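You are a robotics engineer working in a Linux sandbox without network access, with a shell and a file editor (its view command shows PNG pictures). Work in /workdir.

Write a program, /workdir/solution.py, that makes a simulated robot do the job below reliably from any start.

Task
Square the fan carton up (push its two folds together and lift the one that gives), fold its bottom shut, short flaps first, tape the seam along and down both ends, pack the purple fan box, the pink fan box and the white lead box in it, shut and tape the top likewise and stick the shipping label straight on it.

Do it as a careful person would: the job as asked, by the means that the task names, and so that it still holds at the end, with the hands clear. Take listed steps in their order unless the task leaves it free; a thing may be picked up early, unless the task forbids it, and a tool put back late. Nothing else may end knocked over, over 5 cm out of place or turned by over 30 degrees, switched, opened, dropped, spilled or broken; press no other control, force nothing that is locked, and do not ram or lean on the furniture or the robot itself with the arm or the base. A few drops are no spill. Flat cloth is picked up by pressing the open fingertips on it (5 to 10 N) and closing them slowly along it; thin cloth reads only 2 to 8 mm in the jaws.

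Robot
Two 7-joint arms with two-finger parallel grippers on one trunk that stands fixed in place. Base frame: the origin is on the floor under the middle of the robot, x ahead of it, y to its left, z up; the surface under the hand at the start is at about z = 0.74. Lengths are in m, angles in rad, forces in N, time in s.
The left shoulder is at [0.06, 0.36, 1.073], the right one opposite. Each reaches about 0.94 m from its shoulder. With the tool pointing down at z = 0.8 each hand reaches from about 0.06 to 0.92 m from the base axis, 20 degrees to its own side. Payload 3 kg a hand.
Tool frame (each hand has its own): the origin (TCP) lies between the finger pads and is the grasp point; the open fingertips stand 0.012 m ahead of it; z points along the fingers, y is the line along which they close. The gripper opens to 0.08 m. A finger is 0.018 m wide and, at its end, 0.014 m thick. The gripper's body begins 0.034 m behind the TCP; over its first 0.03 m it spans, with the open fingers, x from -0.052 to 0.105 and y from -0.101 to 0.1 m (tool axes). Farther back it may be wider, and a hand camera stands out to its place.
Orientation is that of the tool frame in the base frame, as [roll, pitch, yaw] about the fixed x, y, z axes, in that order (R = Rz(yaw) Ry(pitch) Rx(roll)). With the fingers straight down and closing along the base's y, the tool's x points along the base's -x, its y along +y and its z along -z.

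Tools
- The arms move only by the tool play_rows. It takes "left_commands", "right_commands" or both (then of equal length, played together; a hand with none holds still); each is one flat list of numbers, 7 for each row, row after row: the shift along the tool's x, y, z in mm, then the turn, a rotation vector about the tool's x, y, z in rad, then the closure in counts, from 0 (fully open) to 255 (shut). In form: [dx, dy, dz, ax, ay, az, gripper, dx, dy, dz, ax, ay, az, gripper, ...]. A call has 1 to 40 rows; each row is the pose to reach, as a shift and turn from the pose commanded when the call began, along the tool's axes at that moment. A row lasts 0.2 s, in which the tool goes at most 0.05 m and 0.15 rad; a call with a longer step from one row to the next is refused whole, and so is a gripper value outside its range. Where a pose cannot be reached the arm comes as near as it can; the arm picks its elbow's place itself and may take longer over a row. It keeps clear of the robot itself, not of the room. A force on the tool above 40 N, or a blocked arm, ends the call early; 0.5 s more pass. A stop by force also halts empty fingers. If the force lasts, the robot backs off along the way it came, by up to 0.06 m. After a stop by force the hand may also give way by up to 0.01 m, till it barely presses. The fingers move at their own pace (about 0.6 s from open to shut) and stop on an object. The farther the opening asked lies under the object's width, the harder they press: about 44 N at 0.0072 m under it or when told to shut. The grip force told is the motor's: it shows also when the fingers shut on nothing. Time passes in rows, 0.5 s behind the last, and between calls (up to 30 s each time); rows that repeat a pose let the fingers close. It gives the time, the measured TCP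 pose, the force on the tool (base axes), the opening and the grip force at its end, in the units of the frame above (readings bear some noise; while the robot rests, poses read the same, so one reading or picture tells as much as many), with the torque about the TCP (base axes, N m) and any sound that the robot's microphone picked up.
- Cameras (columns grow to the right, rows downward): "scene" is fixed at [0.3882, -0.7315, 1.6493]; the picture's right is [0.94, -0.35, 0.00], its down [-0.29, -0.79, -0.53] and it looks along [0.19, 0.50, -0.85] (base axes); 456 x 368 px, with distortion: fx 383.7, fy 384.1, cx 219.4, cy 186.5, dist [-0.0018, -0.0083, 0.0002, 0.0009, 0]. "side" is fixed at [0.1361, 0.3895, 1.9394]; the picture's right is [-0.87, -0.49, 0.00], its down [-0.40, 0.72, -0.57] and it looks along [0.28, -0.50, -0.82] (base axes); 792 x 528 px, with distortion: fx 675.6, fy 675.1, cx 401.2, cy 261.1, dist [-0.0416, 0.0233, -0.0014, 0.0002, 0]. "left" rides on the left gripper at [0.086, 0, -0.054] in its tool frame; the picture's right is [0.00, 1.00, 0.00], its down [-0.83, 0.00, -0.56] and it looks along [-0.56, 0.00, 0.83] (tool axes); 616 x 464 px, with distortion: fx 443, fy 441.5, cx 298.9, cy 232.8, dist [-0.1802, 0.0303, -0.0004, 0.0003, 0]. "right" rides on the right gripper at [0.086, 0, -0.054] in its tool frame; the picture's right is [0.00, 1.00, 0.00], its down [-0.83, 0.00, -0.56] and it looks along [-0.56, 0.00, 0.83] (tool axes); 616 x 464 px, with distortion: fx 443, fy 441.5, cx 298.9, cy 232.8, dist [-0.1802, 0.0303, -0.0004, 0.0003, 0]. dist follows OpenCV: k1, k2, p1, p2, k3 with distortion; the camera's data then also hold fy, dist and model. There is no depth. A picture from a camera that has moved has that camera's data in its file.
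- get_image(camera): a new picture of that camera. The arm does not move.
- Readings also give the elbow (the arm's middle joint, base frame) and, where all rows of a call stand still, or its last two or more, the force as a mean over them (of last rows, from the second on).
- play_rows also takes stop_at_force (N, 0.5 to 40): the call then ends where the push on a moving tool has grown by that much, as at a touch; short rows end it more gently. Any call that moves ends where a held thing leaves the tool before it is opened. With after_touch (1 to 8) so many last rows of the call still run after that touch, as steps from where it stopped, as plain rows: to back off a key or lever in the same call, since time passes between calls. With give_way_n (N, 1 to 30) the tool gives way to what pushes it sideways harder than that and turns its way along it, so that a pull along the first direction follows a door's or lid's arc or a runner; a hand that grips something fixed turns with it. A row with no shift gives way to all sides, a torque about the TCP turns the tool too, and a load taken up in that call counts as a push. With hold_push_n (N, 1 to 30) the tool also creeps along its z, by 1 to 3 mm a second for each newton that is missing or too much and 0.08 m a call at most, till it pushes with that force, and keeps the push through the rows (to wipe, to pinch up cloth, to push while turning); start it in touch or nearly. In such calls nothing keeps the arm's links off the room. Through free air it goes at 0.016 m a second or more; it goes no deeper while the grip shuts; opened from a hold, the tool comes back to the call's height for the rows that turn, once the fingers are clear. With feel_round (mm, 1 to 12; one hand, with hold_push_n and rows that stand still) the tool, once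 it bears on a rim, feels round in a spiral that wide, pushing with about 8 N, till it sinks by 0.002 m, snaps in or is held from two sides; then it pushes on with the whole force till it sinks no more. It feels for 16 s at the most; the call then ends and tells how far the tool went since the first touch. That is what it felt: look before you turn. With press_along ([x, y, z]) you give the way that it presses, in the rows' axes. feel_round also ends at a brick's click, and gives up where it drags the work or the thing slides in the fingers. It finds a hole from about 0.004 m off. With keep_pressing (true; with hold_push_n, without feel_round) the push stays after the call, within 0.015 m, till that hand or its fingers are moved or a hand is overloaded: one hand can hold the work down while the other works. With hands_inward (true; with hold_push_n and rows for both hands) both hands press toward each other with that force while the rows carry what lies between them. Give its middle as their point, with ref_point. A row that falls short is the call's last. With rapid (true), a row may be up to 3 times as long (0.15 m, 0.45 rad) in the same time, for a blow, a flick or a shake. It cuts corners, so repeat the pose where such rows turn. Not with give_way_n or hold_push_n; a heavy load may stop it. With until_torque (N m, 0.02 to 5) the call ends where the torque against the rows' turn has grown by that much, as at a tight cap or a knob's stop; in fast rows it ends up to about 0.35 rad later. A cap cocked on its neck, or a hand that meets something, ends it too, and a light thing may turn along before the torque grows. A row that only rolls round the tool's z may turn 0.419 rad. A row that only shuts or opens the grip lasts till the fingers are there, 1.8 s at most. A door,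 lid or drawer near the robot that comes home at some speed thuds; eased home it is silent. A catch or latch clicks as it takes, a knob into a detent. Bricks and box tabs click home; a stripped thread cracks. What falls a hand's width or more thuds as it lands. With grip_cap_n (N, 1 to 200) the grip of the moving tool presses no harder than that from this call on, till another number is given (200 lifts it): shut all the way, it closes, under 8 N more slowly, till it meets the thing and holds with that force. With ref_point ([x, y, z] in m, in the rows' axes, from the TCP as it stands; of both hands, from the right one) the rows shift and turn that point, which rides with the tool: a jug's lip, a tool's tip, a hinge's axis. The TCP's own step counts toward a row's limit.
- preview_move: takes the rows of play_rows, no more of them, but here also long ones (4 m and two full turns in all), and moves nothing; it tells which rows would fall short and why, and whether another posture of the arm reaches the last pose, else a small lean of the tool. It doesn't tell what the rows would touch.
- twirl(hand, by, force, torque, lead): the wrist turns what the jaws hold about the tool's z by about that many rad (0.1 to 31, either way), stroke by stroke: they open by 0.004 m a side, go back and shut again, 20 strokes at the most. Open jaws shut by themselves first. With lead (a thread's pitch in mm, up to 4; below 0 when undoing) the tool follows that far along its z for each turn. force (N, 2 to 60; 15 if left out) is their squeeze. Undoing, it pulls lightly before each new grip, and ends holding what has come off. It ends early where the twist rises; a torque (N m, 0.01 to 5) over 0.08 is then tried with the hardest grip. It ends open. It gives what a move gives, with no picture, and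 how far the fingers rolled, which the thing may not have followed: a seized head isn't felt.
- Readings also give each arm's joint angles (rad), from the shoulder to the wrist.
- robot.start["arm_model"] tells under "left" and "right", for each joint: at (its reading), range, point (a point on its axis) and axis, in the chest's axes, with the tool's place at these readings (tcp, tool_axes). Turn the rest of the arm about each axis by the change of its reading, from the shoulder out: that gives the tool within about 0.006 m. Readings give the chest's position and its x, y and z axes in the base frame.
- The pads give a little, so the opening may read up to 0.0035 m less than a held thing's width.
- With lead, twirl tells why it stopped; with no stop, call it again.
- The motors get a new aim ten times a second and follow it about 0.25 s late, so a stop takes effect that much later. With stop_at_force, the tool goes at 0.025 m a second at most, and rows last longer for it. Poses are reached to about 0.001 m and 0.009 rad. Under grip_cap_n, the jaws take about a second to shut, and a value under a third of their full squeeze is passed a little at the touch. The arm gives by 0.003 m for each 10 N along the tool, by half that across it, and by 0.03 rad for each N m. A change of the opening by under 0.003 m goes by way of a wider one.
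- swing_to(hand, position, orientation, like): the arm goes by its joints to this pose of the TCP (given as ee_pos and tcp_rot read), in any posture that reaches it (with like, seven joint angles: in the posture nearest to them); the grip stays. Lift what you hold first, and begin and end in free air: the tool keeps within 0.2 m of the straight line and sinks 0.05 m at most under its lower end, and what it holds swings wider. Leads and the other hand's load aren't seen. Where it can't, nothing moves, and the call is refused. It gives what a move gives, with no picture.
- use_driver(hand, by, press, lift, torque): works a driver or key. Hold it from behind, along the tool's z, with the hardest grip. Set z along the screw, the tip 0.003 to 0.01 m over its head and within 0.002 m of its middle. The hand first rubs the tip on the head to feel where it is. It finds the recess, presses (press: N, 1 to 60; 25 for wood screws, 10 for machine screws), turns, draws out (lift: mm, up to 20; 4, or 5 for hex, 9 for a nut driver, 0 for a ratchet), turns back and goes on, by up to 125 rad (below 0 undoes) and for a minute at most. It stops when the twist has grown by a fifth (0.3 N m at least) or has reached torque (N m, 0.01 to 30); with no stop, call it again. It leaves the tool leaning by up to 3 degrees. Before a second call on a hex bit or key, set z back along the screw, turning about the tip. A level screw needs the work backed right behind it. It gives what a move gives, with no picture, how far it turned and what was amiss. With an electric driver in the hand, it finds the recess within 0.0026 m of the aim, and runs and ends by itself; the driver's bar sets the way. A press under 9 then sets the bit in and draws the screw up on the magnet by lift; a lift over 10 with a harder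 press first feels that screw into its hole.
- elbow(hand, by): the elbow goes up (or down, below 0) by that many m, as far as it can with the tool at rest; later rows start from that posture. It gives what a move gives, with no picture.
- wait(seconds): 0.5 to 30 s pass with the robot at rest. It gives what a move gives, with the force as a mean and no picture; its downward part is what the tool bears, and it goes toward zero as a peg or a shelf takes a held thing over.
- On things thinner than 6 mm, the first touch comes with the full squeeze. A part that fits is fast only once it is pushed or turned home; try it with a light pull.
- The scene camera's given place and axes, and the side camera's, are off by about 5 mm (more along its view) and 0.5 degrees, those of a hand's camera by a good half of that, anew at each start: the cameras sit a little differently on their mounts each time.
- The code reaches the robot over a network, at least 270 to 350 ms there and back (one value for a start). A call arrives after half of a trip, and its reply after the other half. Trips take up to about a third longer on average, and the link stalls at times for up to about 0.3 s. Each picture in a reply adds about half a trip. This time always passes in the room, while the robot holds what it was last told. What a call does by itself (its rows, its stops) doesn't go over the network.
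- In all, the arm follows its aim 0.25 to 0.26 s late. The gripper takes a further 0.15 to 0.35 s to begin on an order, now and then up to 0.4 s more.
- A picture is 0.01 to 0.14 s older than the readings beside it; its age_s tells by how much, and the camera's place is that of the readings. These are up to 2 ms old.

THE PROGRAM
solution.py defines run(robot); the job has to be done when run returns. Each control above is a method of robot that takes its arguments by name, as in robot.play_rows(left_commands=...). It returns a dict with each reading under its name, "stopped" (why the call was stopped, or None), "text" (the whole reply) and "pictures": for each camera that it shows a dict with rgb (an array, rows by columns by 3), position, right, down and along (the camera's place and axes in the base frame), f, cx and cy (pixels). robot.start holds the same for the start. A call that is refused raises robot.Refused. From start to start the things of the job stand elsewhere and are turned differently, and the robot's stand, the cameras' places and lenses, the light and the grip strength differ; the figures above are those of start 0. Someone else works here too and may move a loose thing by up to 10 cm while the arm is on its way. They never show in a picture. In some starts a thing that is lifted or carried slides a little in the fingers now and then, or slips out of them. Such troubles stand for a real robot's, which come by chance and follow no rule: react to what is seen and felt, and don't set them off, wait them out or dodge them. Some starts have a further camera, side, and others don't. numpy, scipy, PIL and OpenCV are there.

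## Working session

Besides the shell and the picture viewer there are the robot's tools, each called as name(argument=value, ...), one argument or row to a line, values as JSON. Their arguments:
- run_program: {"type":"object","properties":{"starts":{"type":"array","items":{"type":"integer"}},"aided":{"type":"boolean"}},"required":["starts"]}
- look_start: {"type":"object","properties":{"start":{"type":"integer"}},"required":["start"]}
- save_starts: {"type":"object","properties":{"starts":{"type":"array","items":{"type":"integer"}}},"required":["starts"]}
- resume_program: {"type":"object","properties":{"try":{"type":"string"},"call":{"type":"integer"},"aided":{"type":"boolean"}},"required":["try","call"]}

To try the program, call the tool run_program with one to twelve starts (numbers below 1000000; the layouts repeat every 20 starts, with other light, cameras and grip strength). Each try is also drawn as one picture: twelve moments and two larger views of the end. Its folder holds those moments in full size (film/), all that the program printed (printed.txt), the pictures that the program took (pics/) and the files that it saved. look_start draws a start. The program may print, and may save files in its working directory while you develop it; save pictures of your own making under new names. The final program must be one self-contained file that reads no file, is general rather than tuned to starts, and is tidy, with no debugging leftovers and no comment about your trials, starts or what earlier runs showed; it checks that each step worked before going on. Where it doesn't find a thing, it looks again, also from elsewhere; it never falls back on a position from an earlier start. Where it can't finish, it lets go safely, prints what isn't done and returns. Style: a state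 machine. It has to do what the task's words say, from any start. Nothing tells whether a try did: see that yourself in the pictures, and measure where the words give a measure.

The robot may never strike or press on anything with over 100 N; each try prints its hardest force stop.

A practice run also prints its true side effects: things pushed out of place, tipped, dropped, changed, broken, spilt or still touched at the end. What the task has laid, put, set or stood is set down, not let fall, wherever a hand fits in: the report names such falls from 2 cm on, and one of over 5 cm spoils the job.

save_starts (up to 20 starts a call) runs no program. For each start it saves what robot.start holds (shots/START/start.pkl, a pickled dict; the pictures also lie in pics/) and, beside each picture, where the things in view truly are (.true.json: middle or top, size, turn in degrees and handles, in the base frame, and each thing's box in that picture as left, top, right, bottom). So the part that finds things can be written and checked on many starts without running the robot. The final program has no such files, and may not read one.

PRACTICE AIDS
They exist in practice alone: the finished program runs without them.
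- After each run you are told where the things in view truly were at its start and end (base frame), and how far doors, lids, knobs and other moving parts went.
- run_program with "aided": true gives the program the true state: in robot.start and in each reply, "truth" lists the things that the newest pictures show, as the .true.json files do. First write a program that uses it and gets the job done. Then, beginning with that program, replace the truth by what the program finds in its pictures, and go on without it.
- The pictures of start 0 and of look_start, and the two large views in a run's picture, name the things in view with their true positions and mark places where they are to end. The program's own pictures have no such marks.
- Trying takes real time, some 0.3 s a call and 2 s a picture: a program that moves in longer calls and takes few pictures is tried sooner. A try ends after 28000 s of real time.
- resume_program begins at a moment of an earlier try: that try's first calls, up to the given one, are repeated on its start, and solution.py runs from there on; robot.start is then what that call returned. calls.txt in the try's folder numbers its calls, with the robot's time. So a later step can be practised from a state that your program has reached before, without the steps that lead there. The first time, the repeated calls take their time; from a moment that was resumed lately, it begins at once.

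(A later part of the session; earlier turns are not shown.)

```bash
cd /workdir && ls && wc -l core.py things.py sight.py eyes.py job.py dev.py && cat core.py
```

```text
__pycache__
bak
cal.py
clear.py
core.py
dev.py
dl.py
drawlay.py
exp.py
exp_diamond.py
exp_foldb.py
exp_gun.py
exp_label.py
exp_look.py
exp_old.py
exp_sq.py
exp_stand.py
extra.json
eyes.py
fake.py
fakejob.py
finds.py
good045.py
gunslip.py
ikfit.py
job.py
job_old.py
kin.py
layouts.py
lib0.py
logs.py
mk.sh
mkextra.py
mont.py
pics
roller.py
runs
scan.py
scan.txt
scan_old.txt
seam.py
shapes.py
shots
sight.py
solution.py
start0
su.py
t.py
t_handle.py
t_seam.py
t_tape.py
tb.py
things.py
tp.py
trace.py
v
vc.py
vt.py
wall.py
  333 core.py
   91 things.py
  283 sight.py
   94 eyes.py
  610 job.py
   59 dev.py
 1470 total
import cv2
import numpy as np
from scipy.ndimage import binary_fill_holes
from scipy.spatial.transform import Rotation

# ---------------------------------------------------------------------------
# Geometry. Lengths are in metres, angles in degrees, poses are 4 x 4 matrices.
# ---------------------------------------------------------------------------

X, Y, Z = np.eye(3)
norm = np.linalg.norm
inv = np.linalg.inv


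def cos(angle):
    return np.cos(np.radians(angle))


def sin(angle):
    return np.sin(np.radians(angle))


def unit(v):
    return np.asarray(v, float) / norm(v)


def heading(angle):
    """The level unit vector at this bearing."""
    return np.array([cos(angle), sin(angle), 0.0])


def bearing(v):
    return np.degrees(np.arctan2(v[1], v[0]))


def wrap(angle, period=360):
    return (angle + period / 2) % period - period / 2


def off_segment(point, start, end):
    """Distance of a point from each of many line segments."""
    run = end - start
    share = np.clip(((point - start) * run).sum(-1) / (run * run).sum(-1), 0, 1)
    return norm(start + share[..., None] * run - point, axis=-1)


def rotation(axis, angle):
    return Rotation.from_rotvec(unit(axis) * np.radians(angle)).as_matrix()


def axes(along, side):
    """The orientation whose z is `along` and whose x lies towards `side`."""
    z = unit(along)
    x = unit(side - z * (side @ z))
    return np.column_stack([x, np.cross(z, x), z])


def leaning(side, angle, camera):
    """Fingers down, the camera towards `camera`, then the wrist leant over towards `side`."""
    return rotation(np.cross(Z, side), angle) @ axes(-Z, camera)


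def pose(point=(0, 0, 0), turn=np.eye(3), at=(0, 0, 0)):
    """The pose with orientation `turn` that puts its own point `at` on `point`."""
    result = np.eye(4)
    result[:3, :3] = turn
    result[:3, 3] = np.asarray(point, float) - turn @ np.asarray(at, float)
    return result


def shifted(p, by):
    return pose(p[:3, 3] + by, p[:3, :3])


def turned(p, axis, angle, about):
    return pose(about, rotation(axis, angle), about) @ p


def step_between(a, b):
    """Shift and rotation vector from pose a to pose b, in the axes of a."""
    return a[:3, :3].T @ (b[:3, 3] - a[:3, 3]), Rotation.from_matrix(a[:3, :3].T @ b[:3, :3]).as_rotvec()


def blend(a, b, share):
    shift, turn = step_between(a, b)
    return a @ pose(shift * share, Rotation.from_rotvec(turn * share).as_matrix())


def resample(paths, longest, widest):
    """Cut paths that are played together into equal numbers of small steps."""
    rows = [[] for _ in paths]
    for k in range(1, max(map(len, paths))):
        legs = [(path[min(k - 1, len(path) - 1)], path[min(k, len(path) - 1)]) for path in paths]
        steps = [step_between(*leg) for leg in legs]
        count = max(1, int(np.ceil(max(max(norm(d) / longest, norm(a) / widest) for d, a in steps) - 1e-6)))
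        for row, leg in zip(rows, legs):
            row += [blend(*leg, i / count) for i in range(1, count + 1)]
    return rows


class Trouble(Exception):
    """A step did not work."""


# ---------------------------------------------------------------------------
# The arms
# ---------------------------------------------------------------------------

HANDS = ('left', 'right')
TIP = 0.012                     # the fingertips, ahead of the tool's origin
FINGER_WIDTH, FINGER_THICKNESS = 0.018, 0.014
WIDE_OPEN = 0.08
WRIST, CAMERA = (0, 0, -0.207), (0.10, 0, -0.07)   # in the tool's frame
HOME = {'left': (0.46, 0.30, 1.33), 'right': (0.48, -0.46, 1.35)}   # of the wrists, where the hands are free to turn
PARKED = {'left': (0.36, 0.58, 1.40), 'right': (0.38, -0.56, 1.40)}  # and where they are out of each other's way


def other(hand):
    return HANDS[hand == 'left']


class Arm:
    """Kinematics of one arm, worked for many postures at a time."""

    def __init__(self, start, hand):
        model = start['arm_model'][hand]
        chest = pose(start['chest position'], np.array(start['chest axes']).T)
        self.rest = np.array(model['at'])
        self.low, self.high = np.array(model['range']).T
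        self.low[3] = 0.5       # the elbow is straight here
        self.points = np.array(model['point']) @ chest[:3, :3].T + chest[:3, 3]
        self.axes = np.array([unit(a) for a in np.array(model['axis']) @ chest[:3, :3].T])
        tool = np.array(model['tool_axes'])
        self.tool = chest @ pose(model['tcp'], axes(tool[2], tool[0]))
        self.skew = np.cross(np.eye(3), self.axes[:, None])
        self.shoulder = self.points[0]
        self.overhang = CAMERA  # the point of the hand or its load that stands out most, in the tool's frame

    def chain(self, joints):
        """Tool position, tool orientation, joint points and joint axes of each posture."""
        change = (joints - self.rest)[..., None, None]
        turns = np.eye(3) + np.sin(change) * self.skew + (1 - np.cos(change)) * (self.skew @ self.skew)
        turn, shift = np.tile(np.eye(3), (len(joints), 1, 1)), 0
        points, directions = np.empty((2, len(joints), 7, 3))
        for i in range(7):
            points[:, i] = turn @ self.points[i] + shift
            directions[:, i] = turn @ self.axes[i]
            turn = turn @ turns[:, i]
            shift = points[:, i] - turn @ self.points[i]
        return turn @ self.tool[:3, 3] + shift, turn @ self.tool[:3, :3], points, directions

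    def solve(self, joints, goal, rounds, moving=np.ones(7)):
        """Bring each posture to the pose with the least joint motion, as the robot does."""
        for _ in range(rounds):
            place, turn, points, directions = self.chain(joints)
            twist = Rotation.from_matrix(goal[:3, :3] @ turn.transpose(0, 2, 1)).as_rotvec()
            error = np.hstack([goal[:3, 3] - place, 0.3 * twist])
            levers = np.dstack([np.cross(directions, place[:, None] - points), 0.3 * directions]) * moving[:, None]
            square = levers.transpose(0, 2, 1) @ levers + 1e-4 * np.eye(6)
            change = (levers @ np.linalg.solve(square, error[..., None]))[..., 0]
            change /= np.maximum(1, np.abs(change).max(1, keepdims=True) / 0.5)
            joints = np.clip(joints + change, self.low, self.high)
        return joints, norm(error, axis=1), points, directions

    def best_posture(self, path, avoid):
        """The posture at the first pose from which the whole path runs best, and the strain of it.

        Strain grows as joints near their ends, as the elbow sinks or sticks out, and as it nears the points to avoid.
        """
        seeds = np.array([[0, 0.2, swivel, 2, twist, 1.2, roll] for swivel in np.linspace(-1.8, 1.8, 13)
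                          for twist in (-2, -0.7, 0.7, 2) for roll in (-2.6, -0.8, 1)])
        first, error, _, _ = self.solve(seeds, path[0], 25, moving=np.array([1, 1, 0, 1, 1, 1, 1]))
        first = first[error < 1e-3]
        if not len(first):
            return None, np.inf
        joints = first = first[np.unique(first.round(1), axis=0, return_index=True)[1]]
        worst = np.zeros((6, len(first)))
        for goal in resample([path], 0.04, 0.2)[0]:
            joints, error, points, directions = self.solve(joints, goal, 3)
            margin = np.minimum(joints - self.low, self.high - joints).min(1)
            elbow, wrist = points[:, 3], points[:, 4]
            links = np.stack([(self.shoulder + elbow) / 2, elbow, (2 * elbow + wrist) / 3], axis=1)
            room = norm(links[:, :, None] - avoid, axis=3).min((1, 2))
            tip = (goal @ [*self.overhang, 1])[:3]
            own_room = np.minimum(off_segment(tip, self.shoulder, points[:, 2]),
                                  off_segment(tip, *(self.shoulder + end * directions[:, 1] for end in (-0.085, 0.085))))
            worst = np.maximum(worst, [1 - margin / 0.45, error / 0.004, (0.26 - room) / 0.10, (0.14 - own_room) / 0.03,
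                                       (self.shoulder[2] + 0.12 - elbow[:, 2]) / 0.2,
                                       (abs(elbow[:, 1]) - np.maximum(0.56, abs(wrist[:, 1]))) / 0.06])
        strain = (worst ** 2).sum(0) + 0.03 * first[:, 2] ** 2 + 0.01 * first[:, 4] ** 2
        return first[np.argmin(strain)], strain.min()


class Hands:
    """Both hands: what they were last told, what they read, and the moves that the job is made of."""

    def __init__(self, robot):
        self.robot = robot
        self.reply = robot.start
        self.arms = {hand: Arm(robot.start, hand) for hand in HANDS}
        self.aim = {hand: self.measured(hand) for hand in HANDS}
        self.opening = {hand: self.gap(hand) for hand in HANDS}
        self.home = dict(HOME)
        self.heard = []

    def measured(self, hand):
        turn = Rotation.from_euler('xyz', self.reply[hand + '_tcp_rot']).as_matrix()
        return pose(self.reply[hand + '_ee_pos'], turn)

    def force(self, hand):
        return np.array(self.reply[hand + '_force'])

    def torque(self, hand):
        return np.array(self.reply[hand + '_moment'])

    def gap(self, hand):
        return self.reply[hand + '_finger_gap']

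    def holds(self, hand, width):
        return max(width - 0.004, 0.0015) < self.gap(hand) < width + 0.004

    def wait(self, seconds):
        self.reply = self.robot.wait(seconds=seconds)

    def move(self, left=None, right=None, speed=0.2, spin=0.65, dwell=0, **options):
        """Take either hand or both through a pose or a list of poses. Tells whether a touch ended it."""
        goals = {hand: path for hand, path in zip(HANDS, (left, right)) if path is not None}
        paths = [[self.aim[hand]] + (path if isinstance(path, list) else [path]) for hand, path in goals.items()]
        rows = [row + row[-1:] * dwell for row in resample(paths, speed * 0.2, spin * 0.2)]
        for first in range(0, len(rows[0]), 40):
            if self._play({hand: row[first:first + 40] for hand, row in zip(goals, rows)}, options):
                return True
        return False

    def _play(self, rows, options):
        commands = {}
        for hand, poses in rows.items():
            closure = round(255 * float(np.clip(1 - self.opening[hand] / WIDE_OPEN, 0, 1)))
            steps = [step_between(self.aim[hand], p) for p in poses]
            commands[hand + '_commands'] = [float(v) for d, a in steps for v in (*(d * 1000), *a, closure)]
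        self.reply = self.robot.play_rows(**commands, **options)
        stopped, text = self.reply['stopped'], self.reply['text']
        self.heard += self.reply.get('heard', '').split(', ')
        touched = bool(stopped) and 'as much as was asked' in text
        for hand, poses in rows.items():
            if touched:
                way = poses[-1][:3, 3] - self.aim[hand][:3, 3]
                gone = (self.measured(hand)[:3, 3] - self.aim[hand][:3, 3]) @ way / max(way @ way, 1e-9)
                self.aim[hand] = blend(self.aim[hand], poses[-1], gone)
            else:
                self.aim[hand] = poses[-1]
        if stopped:
            self.settle(*(set(HANDS) - set(rows)))
        if (stopped and not touched) or 'out of reach' in text or 'leant' in text:
            self.settle(*(HANDS if 'is now the measured one' in text else rows))
            raise Trouble('a move was cut short: %s' % (stopped or 'out of reach'))
        return touched

    def settle(self, *hands):
        """Count further moves from where the hands really are."""
        for hand in hands:
            self.aim[hand] = self.measured(hand)

    def shift(self, left=None, right=None, **options):
        """Move either hand or both by a vector."""
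        goals = {hand: shifted(self.aim[hand], by) for hand, by in zip(HANDS, (left, right)) if by is not None}
        return self.move(**goals, **options)

    def touch(self, force, left=None, right=None):
        """Move on by a vector, at the most, until something is met. Tells whether it was."""
        return self.shift(left, right, speed=0.02, stop_at_force=force)

    def bear(self, force, reach, push=None, stiffness=2500, **ways):
        """Move either hand or both on along their ways till they push with this force. Tells how far that was.

        Unlike a touch, this leaves the other hand's push as it is.
        """
        gone = 0
        while gone < reach:
            missing = force - (push() if push else np.mean([-self.force(hand) @ way for hand, way in ways.items()]))
            if missing < min(0.12 * force, 1.5):
                return gone
            step = min(missing / stiffness, reach - gone + 1e-4)
            self.shift(**{hand: way * step for hand, way in ways.items()}, speed=0.03, dwell=2)
            gone += step
        raise Trouble('nothing to press on for: %s' % ' and '.join(ways))

    def grip(self, left=None, right=None, **options):
        """Set the opening of either hand or both, standing still."""
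        hands = {hand: gap for hand, gap in zip(HANDS, (left, right)) if gap is not None}
        self.opening.update(hands)
        self.move(**{hand: self.aim[hand] for hand in hands}, dwell=2, **options)

    def round_trip(self, hand, path):
        return [pose(self.home[hand], path[0][:3, :3], WRIST), *path, pose(self.home[hand], path[-1][:3, :3], WRIST)]

    def plan(self, clear_of=(), **paths):
        """For each hand: its way from home along its path and back, the posture to begin in, and the strain."""
        plans = {}
        for hand, path in paths.items():
            others = paths.get(other(hand), [self.aim[other(hand)], *clear_of])
            avoid = [p[:3, 3] - back * p[:3, 2] for p in others for back in (0.06, 0.22)]
            trip = self.round_trip(hand, path)
            plans[hand] = (trip, *self.arms[hand].best_posture(trip, np.array(avoid)))
        return plans

    def strain(self, hand, path):
        """How hard a path is for one arm while the other is parked."""
        return self.arms[hand].best_posture(self.round_trip(hand, path), np.array([PARKED[other(hand)]]))[1]

    def park(self, hand):
        self.prepare(**{hand: [pose(PARKED[hand], axes(-Z, -X), WRIST)]})

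    def go_home(self, *hands):
        self.move(**{hand: pose(self.home[hand], self.aim[hand][:3, :3], WRIST) for hand in hands})

    def prepare(self, clear_of=(), **paths):
        """By way of home, bring each hand to the first pose of its path, in a posture that suits all of it."""
        self.go_home(*paths)
        for hand, (trip, posture, _) in self.plan(clear_of, **paths).items():
            self.swing(hand, trip[0], posture)
        self.move(**{hand: path[0] for hand, path in paths.items()}, dwell=2)

    def swing(self, hand, goal, posture):
        if posture is None:
            raise Trouble('the %s arm has no posture for its next step' % hand)
        angles = (Rotation.from_rotvec([1e-4, 2e-4, 0]) * Rotation.from_matrix(goal[:3, :3])).as_euler('xyz')
        self.reply = self.robot.swing_to(hand=hand, position=goal[:3, 3].tolist(), orientation=angles.tolist(),
                                         like=posture.tolist())
        self.aim[hand] = goal
        if self.reply['stopped']:
            self.settle(*HANDS)
            raise Trouble('a swing was cut short: %s' % self.reply['stopped'])
```

```bash
cd /workdir && cat things.py eyes.py
```

```text
# ---------------------------------------------------------------------------
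# The things of the job. The place of one that lies on the table is (x, y, bearing).
# ---------------------------------------------------------------------------

TABLE = 0.74
LENGTH, WIDTH = 0.24, 0.20      # of the carton's panels
HALF_LENGTH, HALF_WIDTH = 0.1218, 0.1018    # from its middle to the middle of the card
CARD = 0.0035
OUTER_LENGTH, OUTER_WIDTH = HALF_LENGTH + CARD / 2, HALF_WIDTH + CARD / 2
WALL, FLAP = 0.094, 0.10        # between the short flaps' hinges; from hinge to tip
RIM_UPSIDE_DOWN, RIM_UPRIGHT = 0.198, 0.0998    # height of the short flaps' hinges
LONG_HINGE = 0.004              # the long flaps' hinges, over those of the short ones
LID = LONG_HINGE + CARD / 2     # the face of the shut long flaps, likewise
FLAT_HALF = (LENGTH + WIDTH) / 2

ROLL, ROLLER = 0.055, 0.0135    # radii of the gun's roll of tape and of its roller
ROLLER_FROM_ROLL = np.array([0.107, -0.060, 0.029])     # from under the roll's middle, as the gun lies
GUN_GRIP = pose((-0.178, 0.033, 0), np.diag([-1.0, 1, -1]))     # the tool, in the roller's frame
HANDLE_WIDTH = 0.022
HANDLE_END = (0.119, 0, 0)      # in the tool's frame

BOXES = {'purple': (0.178, 0.054, 0.076), 'pink': (0.178, 0.054, 0.076), 'white': (0.10, 0.04, 0.04)}
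LABEL_LENGTH, LABEL_WIDTH, FEEDER_HEIGHT = 0.114, 0.092, 0.075


def cuboid(low, high):
    return np.array([(x, y, z) for z in (low[2], high[2]) for x in (low[0], high[0]) for y in (low[1], high[1])])


def block(length, width, top, foot=0):
    return cuboid((-length / 2, -width / 2, foot), (length / 2, width / 2, top))


def disc(radius, height):
    return np.array([heading(angle) * radius + Z * height for angle in range(0, 360, 15)])


def placed(points, p):
    return np.asarray(points) @ p[:3, :3].T + p[:3, 3]


def lying(place):
    return pose((place[0], place[1], TABLE), axes(Z, heading(place[2])))


HANDLE = cuboid((-0.19, -0.038, 0.016), (-0.059, -0.016, 0.044))
# The convex parts with which each thing takes up room on the table; the label's is its feeder.
BULK = {'gun': [HANDLE, disc(ROLL, 0), cuboid((0, -0.074, 0), (0.121, -0.03, 0))],
        'label': [cuboid((-0.086, -0.06, 0), (0.057, 0.06, 0))],
        **{name: [block(*size)] for name, size in BOXES.items()}}


def rim_points(parts, place):
    """Points every few millimetres round the footprints of these parts."""
    points = []
    for part in parts:
        ring = cv2.convexHull(placed(part, lying(place))[:, :2].astype(np.float32))[:, 0]
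        points += [np.linspace(a, b, int(norm(b - a) / 0.005) + 2) for a, b in zip(ring, np.roll(ring, -1, axis=0))]
    return np.vstack(points)


class Carton:
    """A standing carton. `end` points along the seam towards the robot, `side` across it to the right."""

    def __init__(self, x, y, direction, corner, rim):
        self.place, self.rim = np.array([x, y, direction, corner]), rim
        self.middle, self.direction, self.corner = np.array([x, y, TABLE]), direction, corner
        self.end, self.side = heading(direction), heading(direction + corner)

    def point(self, along, across, up):
        """A point by its distances from the middle of the rim."""
        return self.middle + along * self.end + across * self.side + (self.rim + up) * Z

    def walls(self):
        return np.array([self.point(*corner) for corner in block(2 * OUTER_LENGTH, 2 * OUTER_WIDTH, LID, -self.rim)])

    def flaps(self, angles):
        """The near, far, left and right flap, each folded in by its angle."""
        near, far, left, right = angles
        short = [[self.point(sign * (HALF_LENGTH - r * sin(angle)), across, r * cos(angle))
                  for r in (0, FLAP) for across in (-WIDTH / 2, WIDTH / 2)] for sign, angle in ((1, near), (-1, far))]
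        long = [[self.point(along, sign * (HALF_WIDTH - r * sin(angle)), LONG_HINGE + r * cos(angle))
                 for r in (0, FLAP) for along in (-LENGTH / 2, LENGTH / 2)] for sign, angle in ((-1, left), (1, right))]
        return list(np.array(short + long))

    def room(self, points):
        """How far the nearest of these points is from its footprint."""
        ring = cv2.convexHull(self.walls()[:, :2].astype(np.float32))
        return min(-cv2.pointPolygonTest(ring, (float(x), float(y)), True) for x, y in points)


class Eyes:
    """Finds things with the hands' cameras, and remembers where they were last seen."""

    def __init__(self, robot, hands):
        self.robot, self.hands = robot, hands
        self.grey, self.places, self.edge = {}, {}, None
        self.mounts = {hand: Mount() for hand in HANDS}

    def shoot(self, *hands):
        pictures = []
        for hand in hands:
            data = self.robot.get_image(camera=hand)['pictures'][hand]
            if hand not in self.grey:
                self.grey[hand] = table_tone(data['rgb'])
            picture = Picture(data, self.mounts[hand], self.grey[hand], self.hands.gap(hand))
            if len(picture.mount.views) < 7:
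                picture.mount.learn(picture)
            pictures.append(picture)
        return pictures

    def look(self, **poses):
        self.hands.prepare(**{hand: [p] for hand, p in poses.items()})
        return self.shoot(*poses)

    def lookout(self, hand, target, side, height, tilt):
        """A pose for looking at a point from about this bearing, drawn in towards the shoulder as far as need be."""
        offset = heading(side) * height * np.tan(np.radians(tilt))
        reach = (target + offset - self.hands.arms[hand].shoulder) * [1, 1, 0]
        offset -= reach * max(0, 1 - 0.46 / norm(reach))
        return watching(target, unit(offset), height, np.degrees(np.arctan2(norm(offset), height)))

    def spot(self, name, pictures, guess, reach, sweep):
        """Tells whether the pictures show the thing round the guess, and notes its place."""
        place, sureness = SHAPES[name].find(pictures, guess, reach, sweep)
        if sureness > (0.78 if name == 'white' else 0.62):
            self.places[name] = place
            return True
        return False

    def survey(self):
        """Find the table's edge and everything that the job needs."""
        self.places.clear()
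        for ahead, aside in ((0.53, 0), (0.64, 0.07), (0.46, -0.07)):
            pictures = self.look(left=watching(np.array([ahead, aside + 0.14, TABLE]), -X, 0.72, 10),
                                 right=watching(np.array([ahead, aside - 0.42, TABLE]), -X, 0.72, 10))
            self.look(left=watching(np.array([ahead + 0.03, 0.10, TABLE]), heading(100), 0.55, 22),
                      right=watching(np.array([ahead + 0.05, -0.32, TABLE]), heading(265), 0.55, 20))
            self.edge = self.edge or table_edge(pictures)
            for name, (x, y, direction), reach, sweep in (
                    ('flat', (0.18, -0.28, -90), (0.15, 0.3), 40), ('gun', (0.25, -0.58, 0), (0.2, 0.3), 60),
                    ('label', (0.32, 0.08, 180), (0.15, 0.3), 60), *[(box, (0.18, 0.12, 180), (0.2, 0.4), 90) for box in BOXES]):
                if self.edge and name not in self.places:
                    self.spot(name, pictures, (self.edge + x, y, direction), reach, sweep)
            if len(self.places) == len(SHAPES):
                return
        raise Trouble('not found: %s' % ', '.join(set(SHAPES) - set(self.places)))

    def search(self, name, hand):
        """Look for a thing that is not where it was, from one side after another."""
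        last = self.places[name]
        for side in (180, 130, 230):
            if self.spot(name, self.look(**{hand: self.lookout(hand, lying(last)[:3, 3], side, 0.62, 14)}), last, 0.25, 90):
                return
        raise Trouble('not found: %s' % name)

    def unmoved(self, name, pictures):
        last = self.places[name]
        place, seen = SHAPES[name].fit(pictures, last, (0.012, 0.008, 0.005))
        return seen > 0.45 and norm((place - last) / [0.008, 0.008, 3]) < 1

    def views(self, carton, height, hands=HANDS):
        """Sets of pictures of the standing carton, each from other sides."""
        for turn, up in ((0, height), (20, 0.52), (-20, 0.52)):
            sides = {'left': 125 + turn, 'right': 265 + turn}
            yield self.look(**{hand: self.lookout(hand, carton.point(0, 0, 0), sides[hand], up, 29) for hand in hands})

    def carton(self, guess, shut=False):
        """The standing carton, measured near where it should be."""
        for pictures in self.views(guess, 0.42 if shut else 0.48):
            place, sureness = Shape.carton(guess.rim, shut).find(pictures, [*guess.place, *[0] * (0 if shut else 4)], 0.12, 30)
            if sureness > 0.62:
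                return Carton(*place[:4], guess.rim)
        raise Trouble('the carton is not standing as it should')

    def seam(self, guess):
        """The carton, measured by its seam, while the left hand holds it shut."""
        for pictures in self.views(guess, 0.42, ['right']):
            place, sureness = Shape.carton(guess.rim, True).find(pictures, guess.place, 0.05, 15)
            found = sureness > 0.5 and seam_of(pictures[0], Carton(*place, guess.rim))
            if found:
                return found
        raise Trouble('the flaps are not shut')
```

```bash
cd /workdir && sed -n 1,330p job.py
```

```text
# ---------------------------------------------------------------------------
# The job
# ---------------------------------------------------------------------------

TAPE_DOWN = 0.06                # how far the tape goes down each end
FIRST_LEAN = -7                 # the gun leans ahead: at first so little that its frame clears the carton's edge,
TOP_LEAN = -15                  # then by this much,
END_LEAN = -48                  # and by this much to keep its blade off the last wall,
CUT_LEAN = -38                  # till the tape is to be cut
LABEL_OFFSET = 0.049            # from the seam to the label's middle
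BOX_END = {'purple': -1, 'pink': 1, 'white': 0}  # where each box goes: far end, near end, middle


def chain(stages):
    return [p for stage in stages.values() for p in stage]


def together(*stages):
    """Paths for both hands, from lists of (left, right) poses."""
    return dict(zip(HANDS, map(list, zip(*[pair for stage in stages for pair in stage]))))


def fingertip_on(point, normal, turn, half_span=FINGER_THICKNESS):
    """The pose in which the fingertips just touch a plane, right over a point of it."""
    standoff = FINGER_WIDTH / 2 * abs(normal @ turn[:, 0]) + half_span * abs(normal @ turn[:, 1])
    return pose(point + normal * standoff, turn, at=(0, 0, TIP))


def flap_face(hinge, inward, angle, radius):
    """A point on the outer face of a flap that is folded in by `angle`, and that face's normal."""
    normal = sin(angle) * Z - cos(angle) * inward
    return hinge + radius * (sin(angle) * inward + cos(angle) * Z) + normal * CARD / 2, normal


def raking(hinge, inward, angle, radius, turn):
    """An open, upright hand that straddles a flap, with the edge of its outer pad on it."""
    outer = -np.sign(turn[:, 1] @ inward) * WIDE_OPEN / 2
    return pose(flap_face(hinge, inward, angle, radius)[0], turn, at=(0, outer, TIP))


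def require(condition, complaint):
    if not condition:
        raise Trouble(complaint)


class Job:
    """Each state is a method that does one step, checks it, and returns the next state."""

    def __init__(self, robot):
        self.hands = Hands(robot)
        self.eyes = Eyes(robot, self.hands)
        self.carton = None
        self.to_pack = list(BOXES)

    # ----- finding things and room -----

    def survey(self):
        self.eyes.survey()
        self.gun_home = self.eyes.places['gun']
        return self.make_room

    def footprints(self, *names):
        """Points round these things, or else round all that stands on the table beside the carton."""
        return np.vstack([rim_points(BULK[name], self.eyes.places[name]) for name in names or ('gun', 'label', *self.to_pack)])

    def places_along(self, rim, direction, corner, nearest, wished, farthest):
        """Places for the carton in a row from the middle to the right, at an x that suits the table."""
        x = np.clip(wished, self.eyes.edge + nearest, self.eyes.edge + farthest)
        return [Carton(x, y, direction(x), corner, rim) for y in np.arange(-0.12, -0.5, -0.005)]

    def station(self, rim):
        """A free place where both arms can fold and tape."""
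        others = self.footprints()
        options = self.places_along(rim, lambda x: np.interp(x, [0.42, 0.52, 0.58, 0.64], [220, 205, 192, 182]), 90, 0.135, 0.52, 0.20)
        carton = max(options, key=lambda option: min(option.room(others), 0.03))
        self.hands.home['right'] = (0.48, min(-0.46, carton.middle[1] - 0.30), 1.38)
        return carton

    def packers(self, carton, name):
        """The hands that can pick this box up beside the carton and reach into it."""
        place = self.eyes.places[name]
        if carton.room(rim_points([block(0.08, 0.204, 0), block(0.26, 0.03, 0)], place)) < 0.015:
            return []
        return [hand for hand in HANDS if all(norm(p[:2] - self.hands.arms[hand].shoulder[:2]) < 0.77 for p in (place, carton.middle))]

    def packing_place(self):
        """A free place from which as many of the next boxes as can be are packed."""
        others = self.footprints()

        def merit(carton):
            return min(carton.room(others), 0.03), *[bool(self.packers(carton, name)) for name in self.to_pack]

        return max(self.places_along(RIM_UPRIGHT, lambda x: 180, 90, 0.13, 0.46, 0.21), key=merit)

    def close_in(self, name, paths_of):
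        """Bring hands to a thing, looking on the way whether it is still there.

        `paths_of(place)` gives each hand's path: where it looks from, where it waits close by, and what follows.
        """
        hands, eyes = self.hands, self.eyes
        for _ in range(4):
            last = eyes.places[name]
            paths = paths_of(last)
            hands.prepare(**paths)
            if not eyes.spot(name, eyes.shoot(*paths), last, 0.13, 40):
                eyes.search(name, list(paths)[-1])
            elif norm((eyes.places[name] - last) / [0.025, 0.025, 8]) < 1:
                paths = paths_of(eyes.places[name])
                hands.move(**{hand: path[1] for hand, path in paths.items()}, speed=0.15)
                if eyes.unmoved(name, eyes.shoot(*paths)):
                    return paths
                hands.move(**{hand: path[0] for hand, path in paths.items()})
        raise Trouble('cannot get to: %s' % name)

    def room_wanted(self, sign, *names):
        """How much nearer than they should be these things are to the flat carton's left (-1) or right (1) fold."""
        x, y, direction = self.eyes.places['flat']
        out, along = ((self.footprints(*names) - (x, y)) @ np.column_stack([heading(direction), heading(direction + 90)])[:2]).T
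        return (np.interp(abs(along), [0.11, 0.12, 0.16, 0.17], [0.031, 0.012, 0.012, -1]) + FLAT_HALF - sign * out).max()

    def make_room(self):
        """Make room for the fingers beside both folds: shift the gun and slide the carton to the right."""
        hands, places = self.hands, self.eyes.places
        right = heading(places['flat'][2])
        slide = self.room_wanted(-1, 'label', *BOXES)
        slide = slide + 0.004 if slide > 0.003 else 0
        shift = slide + self.room_wanted(1, 'gun')
        if shift > 0.003:
            self.take_gun()
            self.put_gun(places['gun'] + right * (shift + 0.006))
        if slide:
            def path_of(place):
                press = pose(lying(place)[:3, 3] + Z * 0.009, axes(-Z, right), (0, 0, TIP))
                return {'right': [shifted(press, Z * 0.36), shifted(press, Z * 0.2), press]}

            hands.opening['right'] = WIDE_OPEN
            hands.move(right=shifted(self.close_in('flat', path_of)['right'][-1], Z * 0.012))
            require(hands.touch(3, right=-Z * 0.02), 'the flat carton was not felt')
            hands.bear(5, 0.008, right=-Z)
            hands.shift(right=right * slide, speed=0.02, dwell=1)
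            hands.shift(right=Z * 0.05)
            places['flat'] = places['flat'] + right * slide
        return self.stand_up

    # ----- squaring up -----

    def standing_up(self, place, push=0.0115, hold=0.003):
        """Both hands' poses in each stage of opening the flat carton and standing it on its top flaps.

        Each hand aims past its fold: by `push` to make the carton give, and by `hold` to carry it.
        """
        right = heading(place[2])
        foot = lying(place)[:3, 3] + right * (LENGTH - FLAT_HALF)

        def folds(corner, squeeze):
            """Where the folds are, and how the hands lean, when the carton is opened by `corner` on its lowest edge."""
            front = np.degrees(np.arctan2(WIDTH * sin(corner), LENGTH + WIDTH * cos(corner)))
            front *= np.interp(corner, [24, 70], [0, 1])
            end = corner - front
            margin = 0.002 * sin(corner / 2) - squeeze
            left_fold = foot - right * (LENGTH * cos(front) + margin + np.interp(corner, [24, 50], [0.0015, 0]))
            right_fold = foot + right * (WIDTH * cos(end) + margin)
            return (left_fold + Z * (LENGTH * sin(front) + 0.003), np.interp(end, [24, 45, 80], [-16, 5, 50]),
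                    right_fold + Z * (WIDTH * sin(end) + np.interp(corner, [24, 90], [-0.002, 0.002])), front - 12)

        def grips(left_fold, left_lean, right_fold, right_lean):
            edge = (-FINGER_WIDTH / 2, 0, TIP)
            return (pose(left_fold, leaning(-right, left_lean, -right), edge),
                    pose(right_fold, leaning(right, right_lean, right), edge))

        def opened(*stages):
            return [grips(*folds(*stage)) for stage in stages]

        beside = opened((2, -0.008))
        left_fold, left_lean, right_fold, right_lean = folds(135, hold)
        levelled = [grips(left_fold + Z * 0.07 * s, left_lean + (90 - left_lean) * s,
                          right_fold + Z * 0.07 * s, right_lean + (90 - right_lean) * s) for s in (0.25, 0.5, 0.75, 1)]
        axle = (left_fold + right_fold) / 2 + Z * 0.07
        carry = (self.carton.middle - axle) * [1, 1, 0]
        swivel = wrap(self.carton.direction + 47 - place[2])
        rolled = [[shifted(turned(turned(p, right, -90 * s, axle), Z, swivel * s, axle), carry * s) for p in levelled[-1]]
                  for s in np.linspace(0, 1, 7)[1:]]
        return dict(above=[[shifted(p, Z * height) for p in beside[0]] for height in (0.26, 0.10)],
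                    beside=beside,
                    pushed=opened((2, push)),
                    started=opened((4, push), (7, push), (12, push - 0.001), (17, push - 0.0025), (24, push - 0.005), (30, 0.004)),
                    raised=opened((36, 0.002), *[(corner, 0) for corner in np.linspace(42, 132, 16)], (135, hold)),
                    levelled=levelled,
                    rolled=rolled,
                    lowered=[[shifted(p, Z * (TABLE + 0.16 - axle[2])) for p in rolled[-1]]])

    def stand_up(self):
        hands = self.hands
        across = heading(-92)
        others = np.vstack([self.footprints(), self.footprints('label', 'purple', 'pink') + across[:2] * 0.12])
        options = self.places_along(RIM_UPSIDE_DOWN, lambda x: 221, 115, 0.13, 0.52, 0.18)
        self.carton = max(options, key=lambda option: min(option.room(others), 0.035))
        hands.opening.update(left=0.04, right=0.04)
        self.close_in('flat', lambda place: together(*self.standing_up(place).values()))
        place, push, hold = self.eyes.places['flat'], 0.0115, 0.003
        inward = dict(left=heading(place[2]), right=-heading(place[2]))

        def play(stage, **options):
            hands.move(**together(self.standing_up(place, push, hold)[stage]), **options)

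        play('beside', speed=0.06)
        play('pushed', speed=0.02, dwell=3)
        push += hands.bear(32, 0.008, **inward)
        play('started', speed=0.025)
        play('raised', speed=0.06, dwell=3)
        hold += hands.bear(7, 0.006, **inward)
        play('levelled', speed=0.06, spin=0.4)
        play('rolled', speed=0.08, spin=0.4)
        play('lowered', speed=0.06)
        hands.touch(2, left=-Z * 0.016, right=-Z * 0.016)
        hands.shift(left=-across * 0.035 + Z * 0.01, right=across * 0.035 + Z * 0.01, speed=0.025)
        hands.shift(left=-across * 0.04 + Z * 0.03, right=across * 0.04 + Z * 0.03, speed=0.04)
        hands.shift(left=-across * 0.03 + Z * 0.05, right=across * 0.03 + Z * 0.05)
        self.carton = self.eyes.carton(self.carton)
        return self.square

    def carry_carton(self, goal):
        """Pinch both long flaps of the open carton, and set it down square at another place."""
        hands, start = self.hands, self.carton

        def pinches(share, lift):
            c = Carton(*(start.place + (goal.place - start.place) * share), goal.rim)
            return [pose(c.point(along, across, LONG_HINGE + FLAP - 0.025 + lift), axes(-Z, c.end), (0, 0, TIP))
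                    for along, across in ((-0.065, -HALF_WIDTH), (0.09, HALF_WIDTH))]

        way = [pinches(share, 0.01) for share in np.linspace(0, 1, 7)]
        hands.opening.update(left=0.05, right=0.05)
        hands.prepare(**together([pinches(0, 0.05), pinches(0, 0)], way, [pinches(1, 0)]))
        hands.move(*pinches(0, 0), speed=0.1)
        hands.grip(left=0, right=0)
        require(all(hands.holds(hand, CARD) for hand in HANDS), 'the flaps were missed')
        hands.move(**together(way), speed=0.08, spin=0.35, dwell=3)
        hands.move(*pinches(1, 0), speed=0.04)
        hands.grip(left=0.04, right=0.04)
        hands.shift(left=Z * 0.04, right=Z * 0.04)
        self.carton = self.eyes.carton(goal)

    def square(self):
        goal = self.station(self.carton.rim)
        for _ in range(3):
            self.carry_carton(goal)
            if abs(self.carton.corner - 90) < 3:
                break
        require(abs(self.carton.corner - 90) < 6, 'the carton is not square')
        return self.fold

    # ----- folding -----

    def fold(self):
        """Fold the short flaps in, then the long ones; the left hand ends holding them all down."""
        hands, c = self.hands, self.carton

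        def poking(hinge, inward, angle, radius, aslant, lean, away=0):
            """Shut fingers on a flap. The hand lies over the near left corner, its narrow side up."""
            point, normal = flap_face(hinge, inward, angle, radius)
            behind = heading(c.direction - aslant)
            return fingertip_on(point + normal * away, normal, leaning(behind, lean, np.cross(behind, Z)))

        near_hinge = c.point(HALF_LENGTH, -0.03, 0)
        near_flap = [poking(near_hinge, -c.end, 0, 0.05, 37, 64, 0.03)]
        near_flap += [poking(near_hinge, -c.end, angle, np.interp(angle, [0, 90], [0.045, 0.027]), 37, 64)
                      for angle in (0, 15, 30, 45, 60, 75, 85, 92)]

        holder = axes(-Z, -c.side)
        far_hinge = c.point(-HALF_LENGTH, 0.016, 0)
        anchor = pose(far_hinge + Z * 0.076, holder, (0, 0, TIP))
        far_flap = [raking(far_hinge, c.end, angle, 0.074, holder) for angle in (0, 15, 30, 45, 60, 75, 88, 98)]
        leant = turned(far_flap[-1], c.end, -32, c.point(0, 0.016 + FINGER_WIDTH / 2, 0))

        left_hinge = c.point(0.098, -HALF_WIDTH, LONG_HINGE)
        left_flap = [poking(left_hinge, c.side, 0, 0.068, 45, 58, 0.03)]
        left_flap += [poking(left_hinge, c.side, angle, 0.068, 45, np.interp(angle, [0, 90], [58, 40]))
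                      for angle in (0, 15, 30, 45, 60, 75, 90)]
        round_the_corner = [shifted(near_flap[-1], Z * 0.015 + c.end * 0.055), shifted(left_flap[0], c.end * 0.05)]

        rake = axes(-Z, c.end)
        right_hinge = c.point(-0.085, HALF_WIDTH, LONG_HINGE)
        right_flap = [raking(right_hinge, -c.side, angle, np.interp(angle, [0, 45, 90], [0.075, 0.07, HALF_WIDTH - 0.04]), rake)
                      for angle in (0, 15, 30, 45, 60, 75, 85, 90)]
        over_the_top = [shifted(leant, Z * 0.02), shifted(far_flap[-1], Z * 0.125 + c.side * 0.03),
                        shifted(right_flap[0], Z * 0.05 + c.side * 0.03), shifted(right_flap[0], c.side * 0.03)]
        straddle, aside = self.holds()

        hands.opening.update(left=0, right=0.05)
        hands.prepare(left=[shifted(near_flap[0], -c.side * 0.06 + Z * 0.08), *near_flap, *round_the_corner, *left_flap],
                      right=[shifted(anchor, Z * 0.05), anchor, *far_flap, leant, *over_the_top, *right_flap])
        hands.move(right=anchor, speed=0.1)
        hands.grip(right=0)
        require(hands.holds('right', CARD), 'the far flap was missed')
        hands.move(left=near_flap[0])
        hands.move(left=near_flap, speed=0.05)
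        hands.grip(right=WIDE_OPEN)
        hands.move(right=far_flap, speed=0.07)
        hands.move(left=round_the_corner + left_flap[:1], right=leant, speed=0.12)
        hands.move(left=left_flap, speed=0.06)
        hands.move(right=over_the_top, speed=0.15)
        hands.move(right=right_flap, speed=0.07)
        hands.shift(right=-Z * 0.002, speed=0.02)
        hands.shift(left=Z * 0.04 - c.side * 0.13)
        hands.opening['left'] = WIDE_OPEN
        hands.prepare(left=[shifted(straddle, Z * 0.05 - c.side * 0.14), straddle, aside], clear_of=self.tape_path())
        hands.move(left=shifted(straddle, Z * 0.012), speed=0.12)
        hands.move(left=shifted(straddle, -Z * 0.002), speed=0.04, dwell=2)
        hands.shift(right=Z * 0.05, dwell=2)
        hands.bear(13, 0.012, left=-Z)
        self.carton = self.eyes.seam(c)
        return self.fetch_gun

    def holds(self):
        """The left hand's open fingertips on both long flaps, and on the left one beside the tape's way."""
        c = self.carton
        aslant = heading(c.direction - 45)
        return [fingertip_on(c.point(along, across, LID), Z, leaning(side, lean, side), 0.054)
                for along, across, side, lean in ((0.075, 0, aslant, 38), (0.04, -0.07, -c.side, 35))]

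    # ----- taping -----

    @staticmethod
    def gun_path(place):
        grip = lying(place) @ pose(ROLLER_FROM_ROLL) @ GUN_GRIP
        return {'right': [grip @ pose((0.03, 0, -0.26)), shifted(grip, Z * 0.07), grip]}

    def take_gun(self):
```

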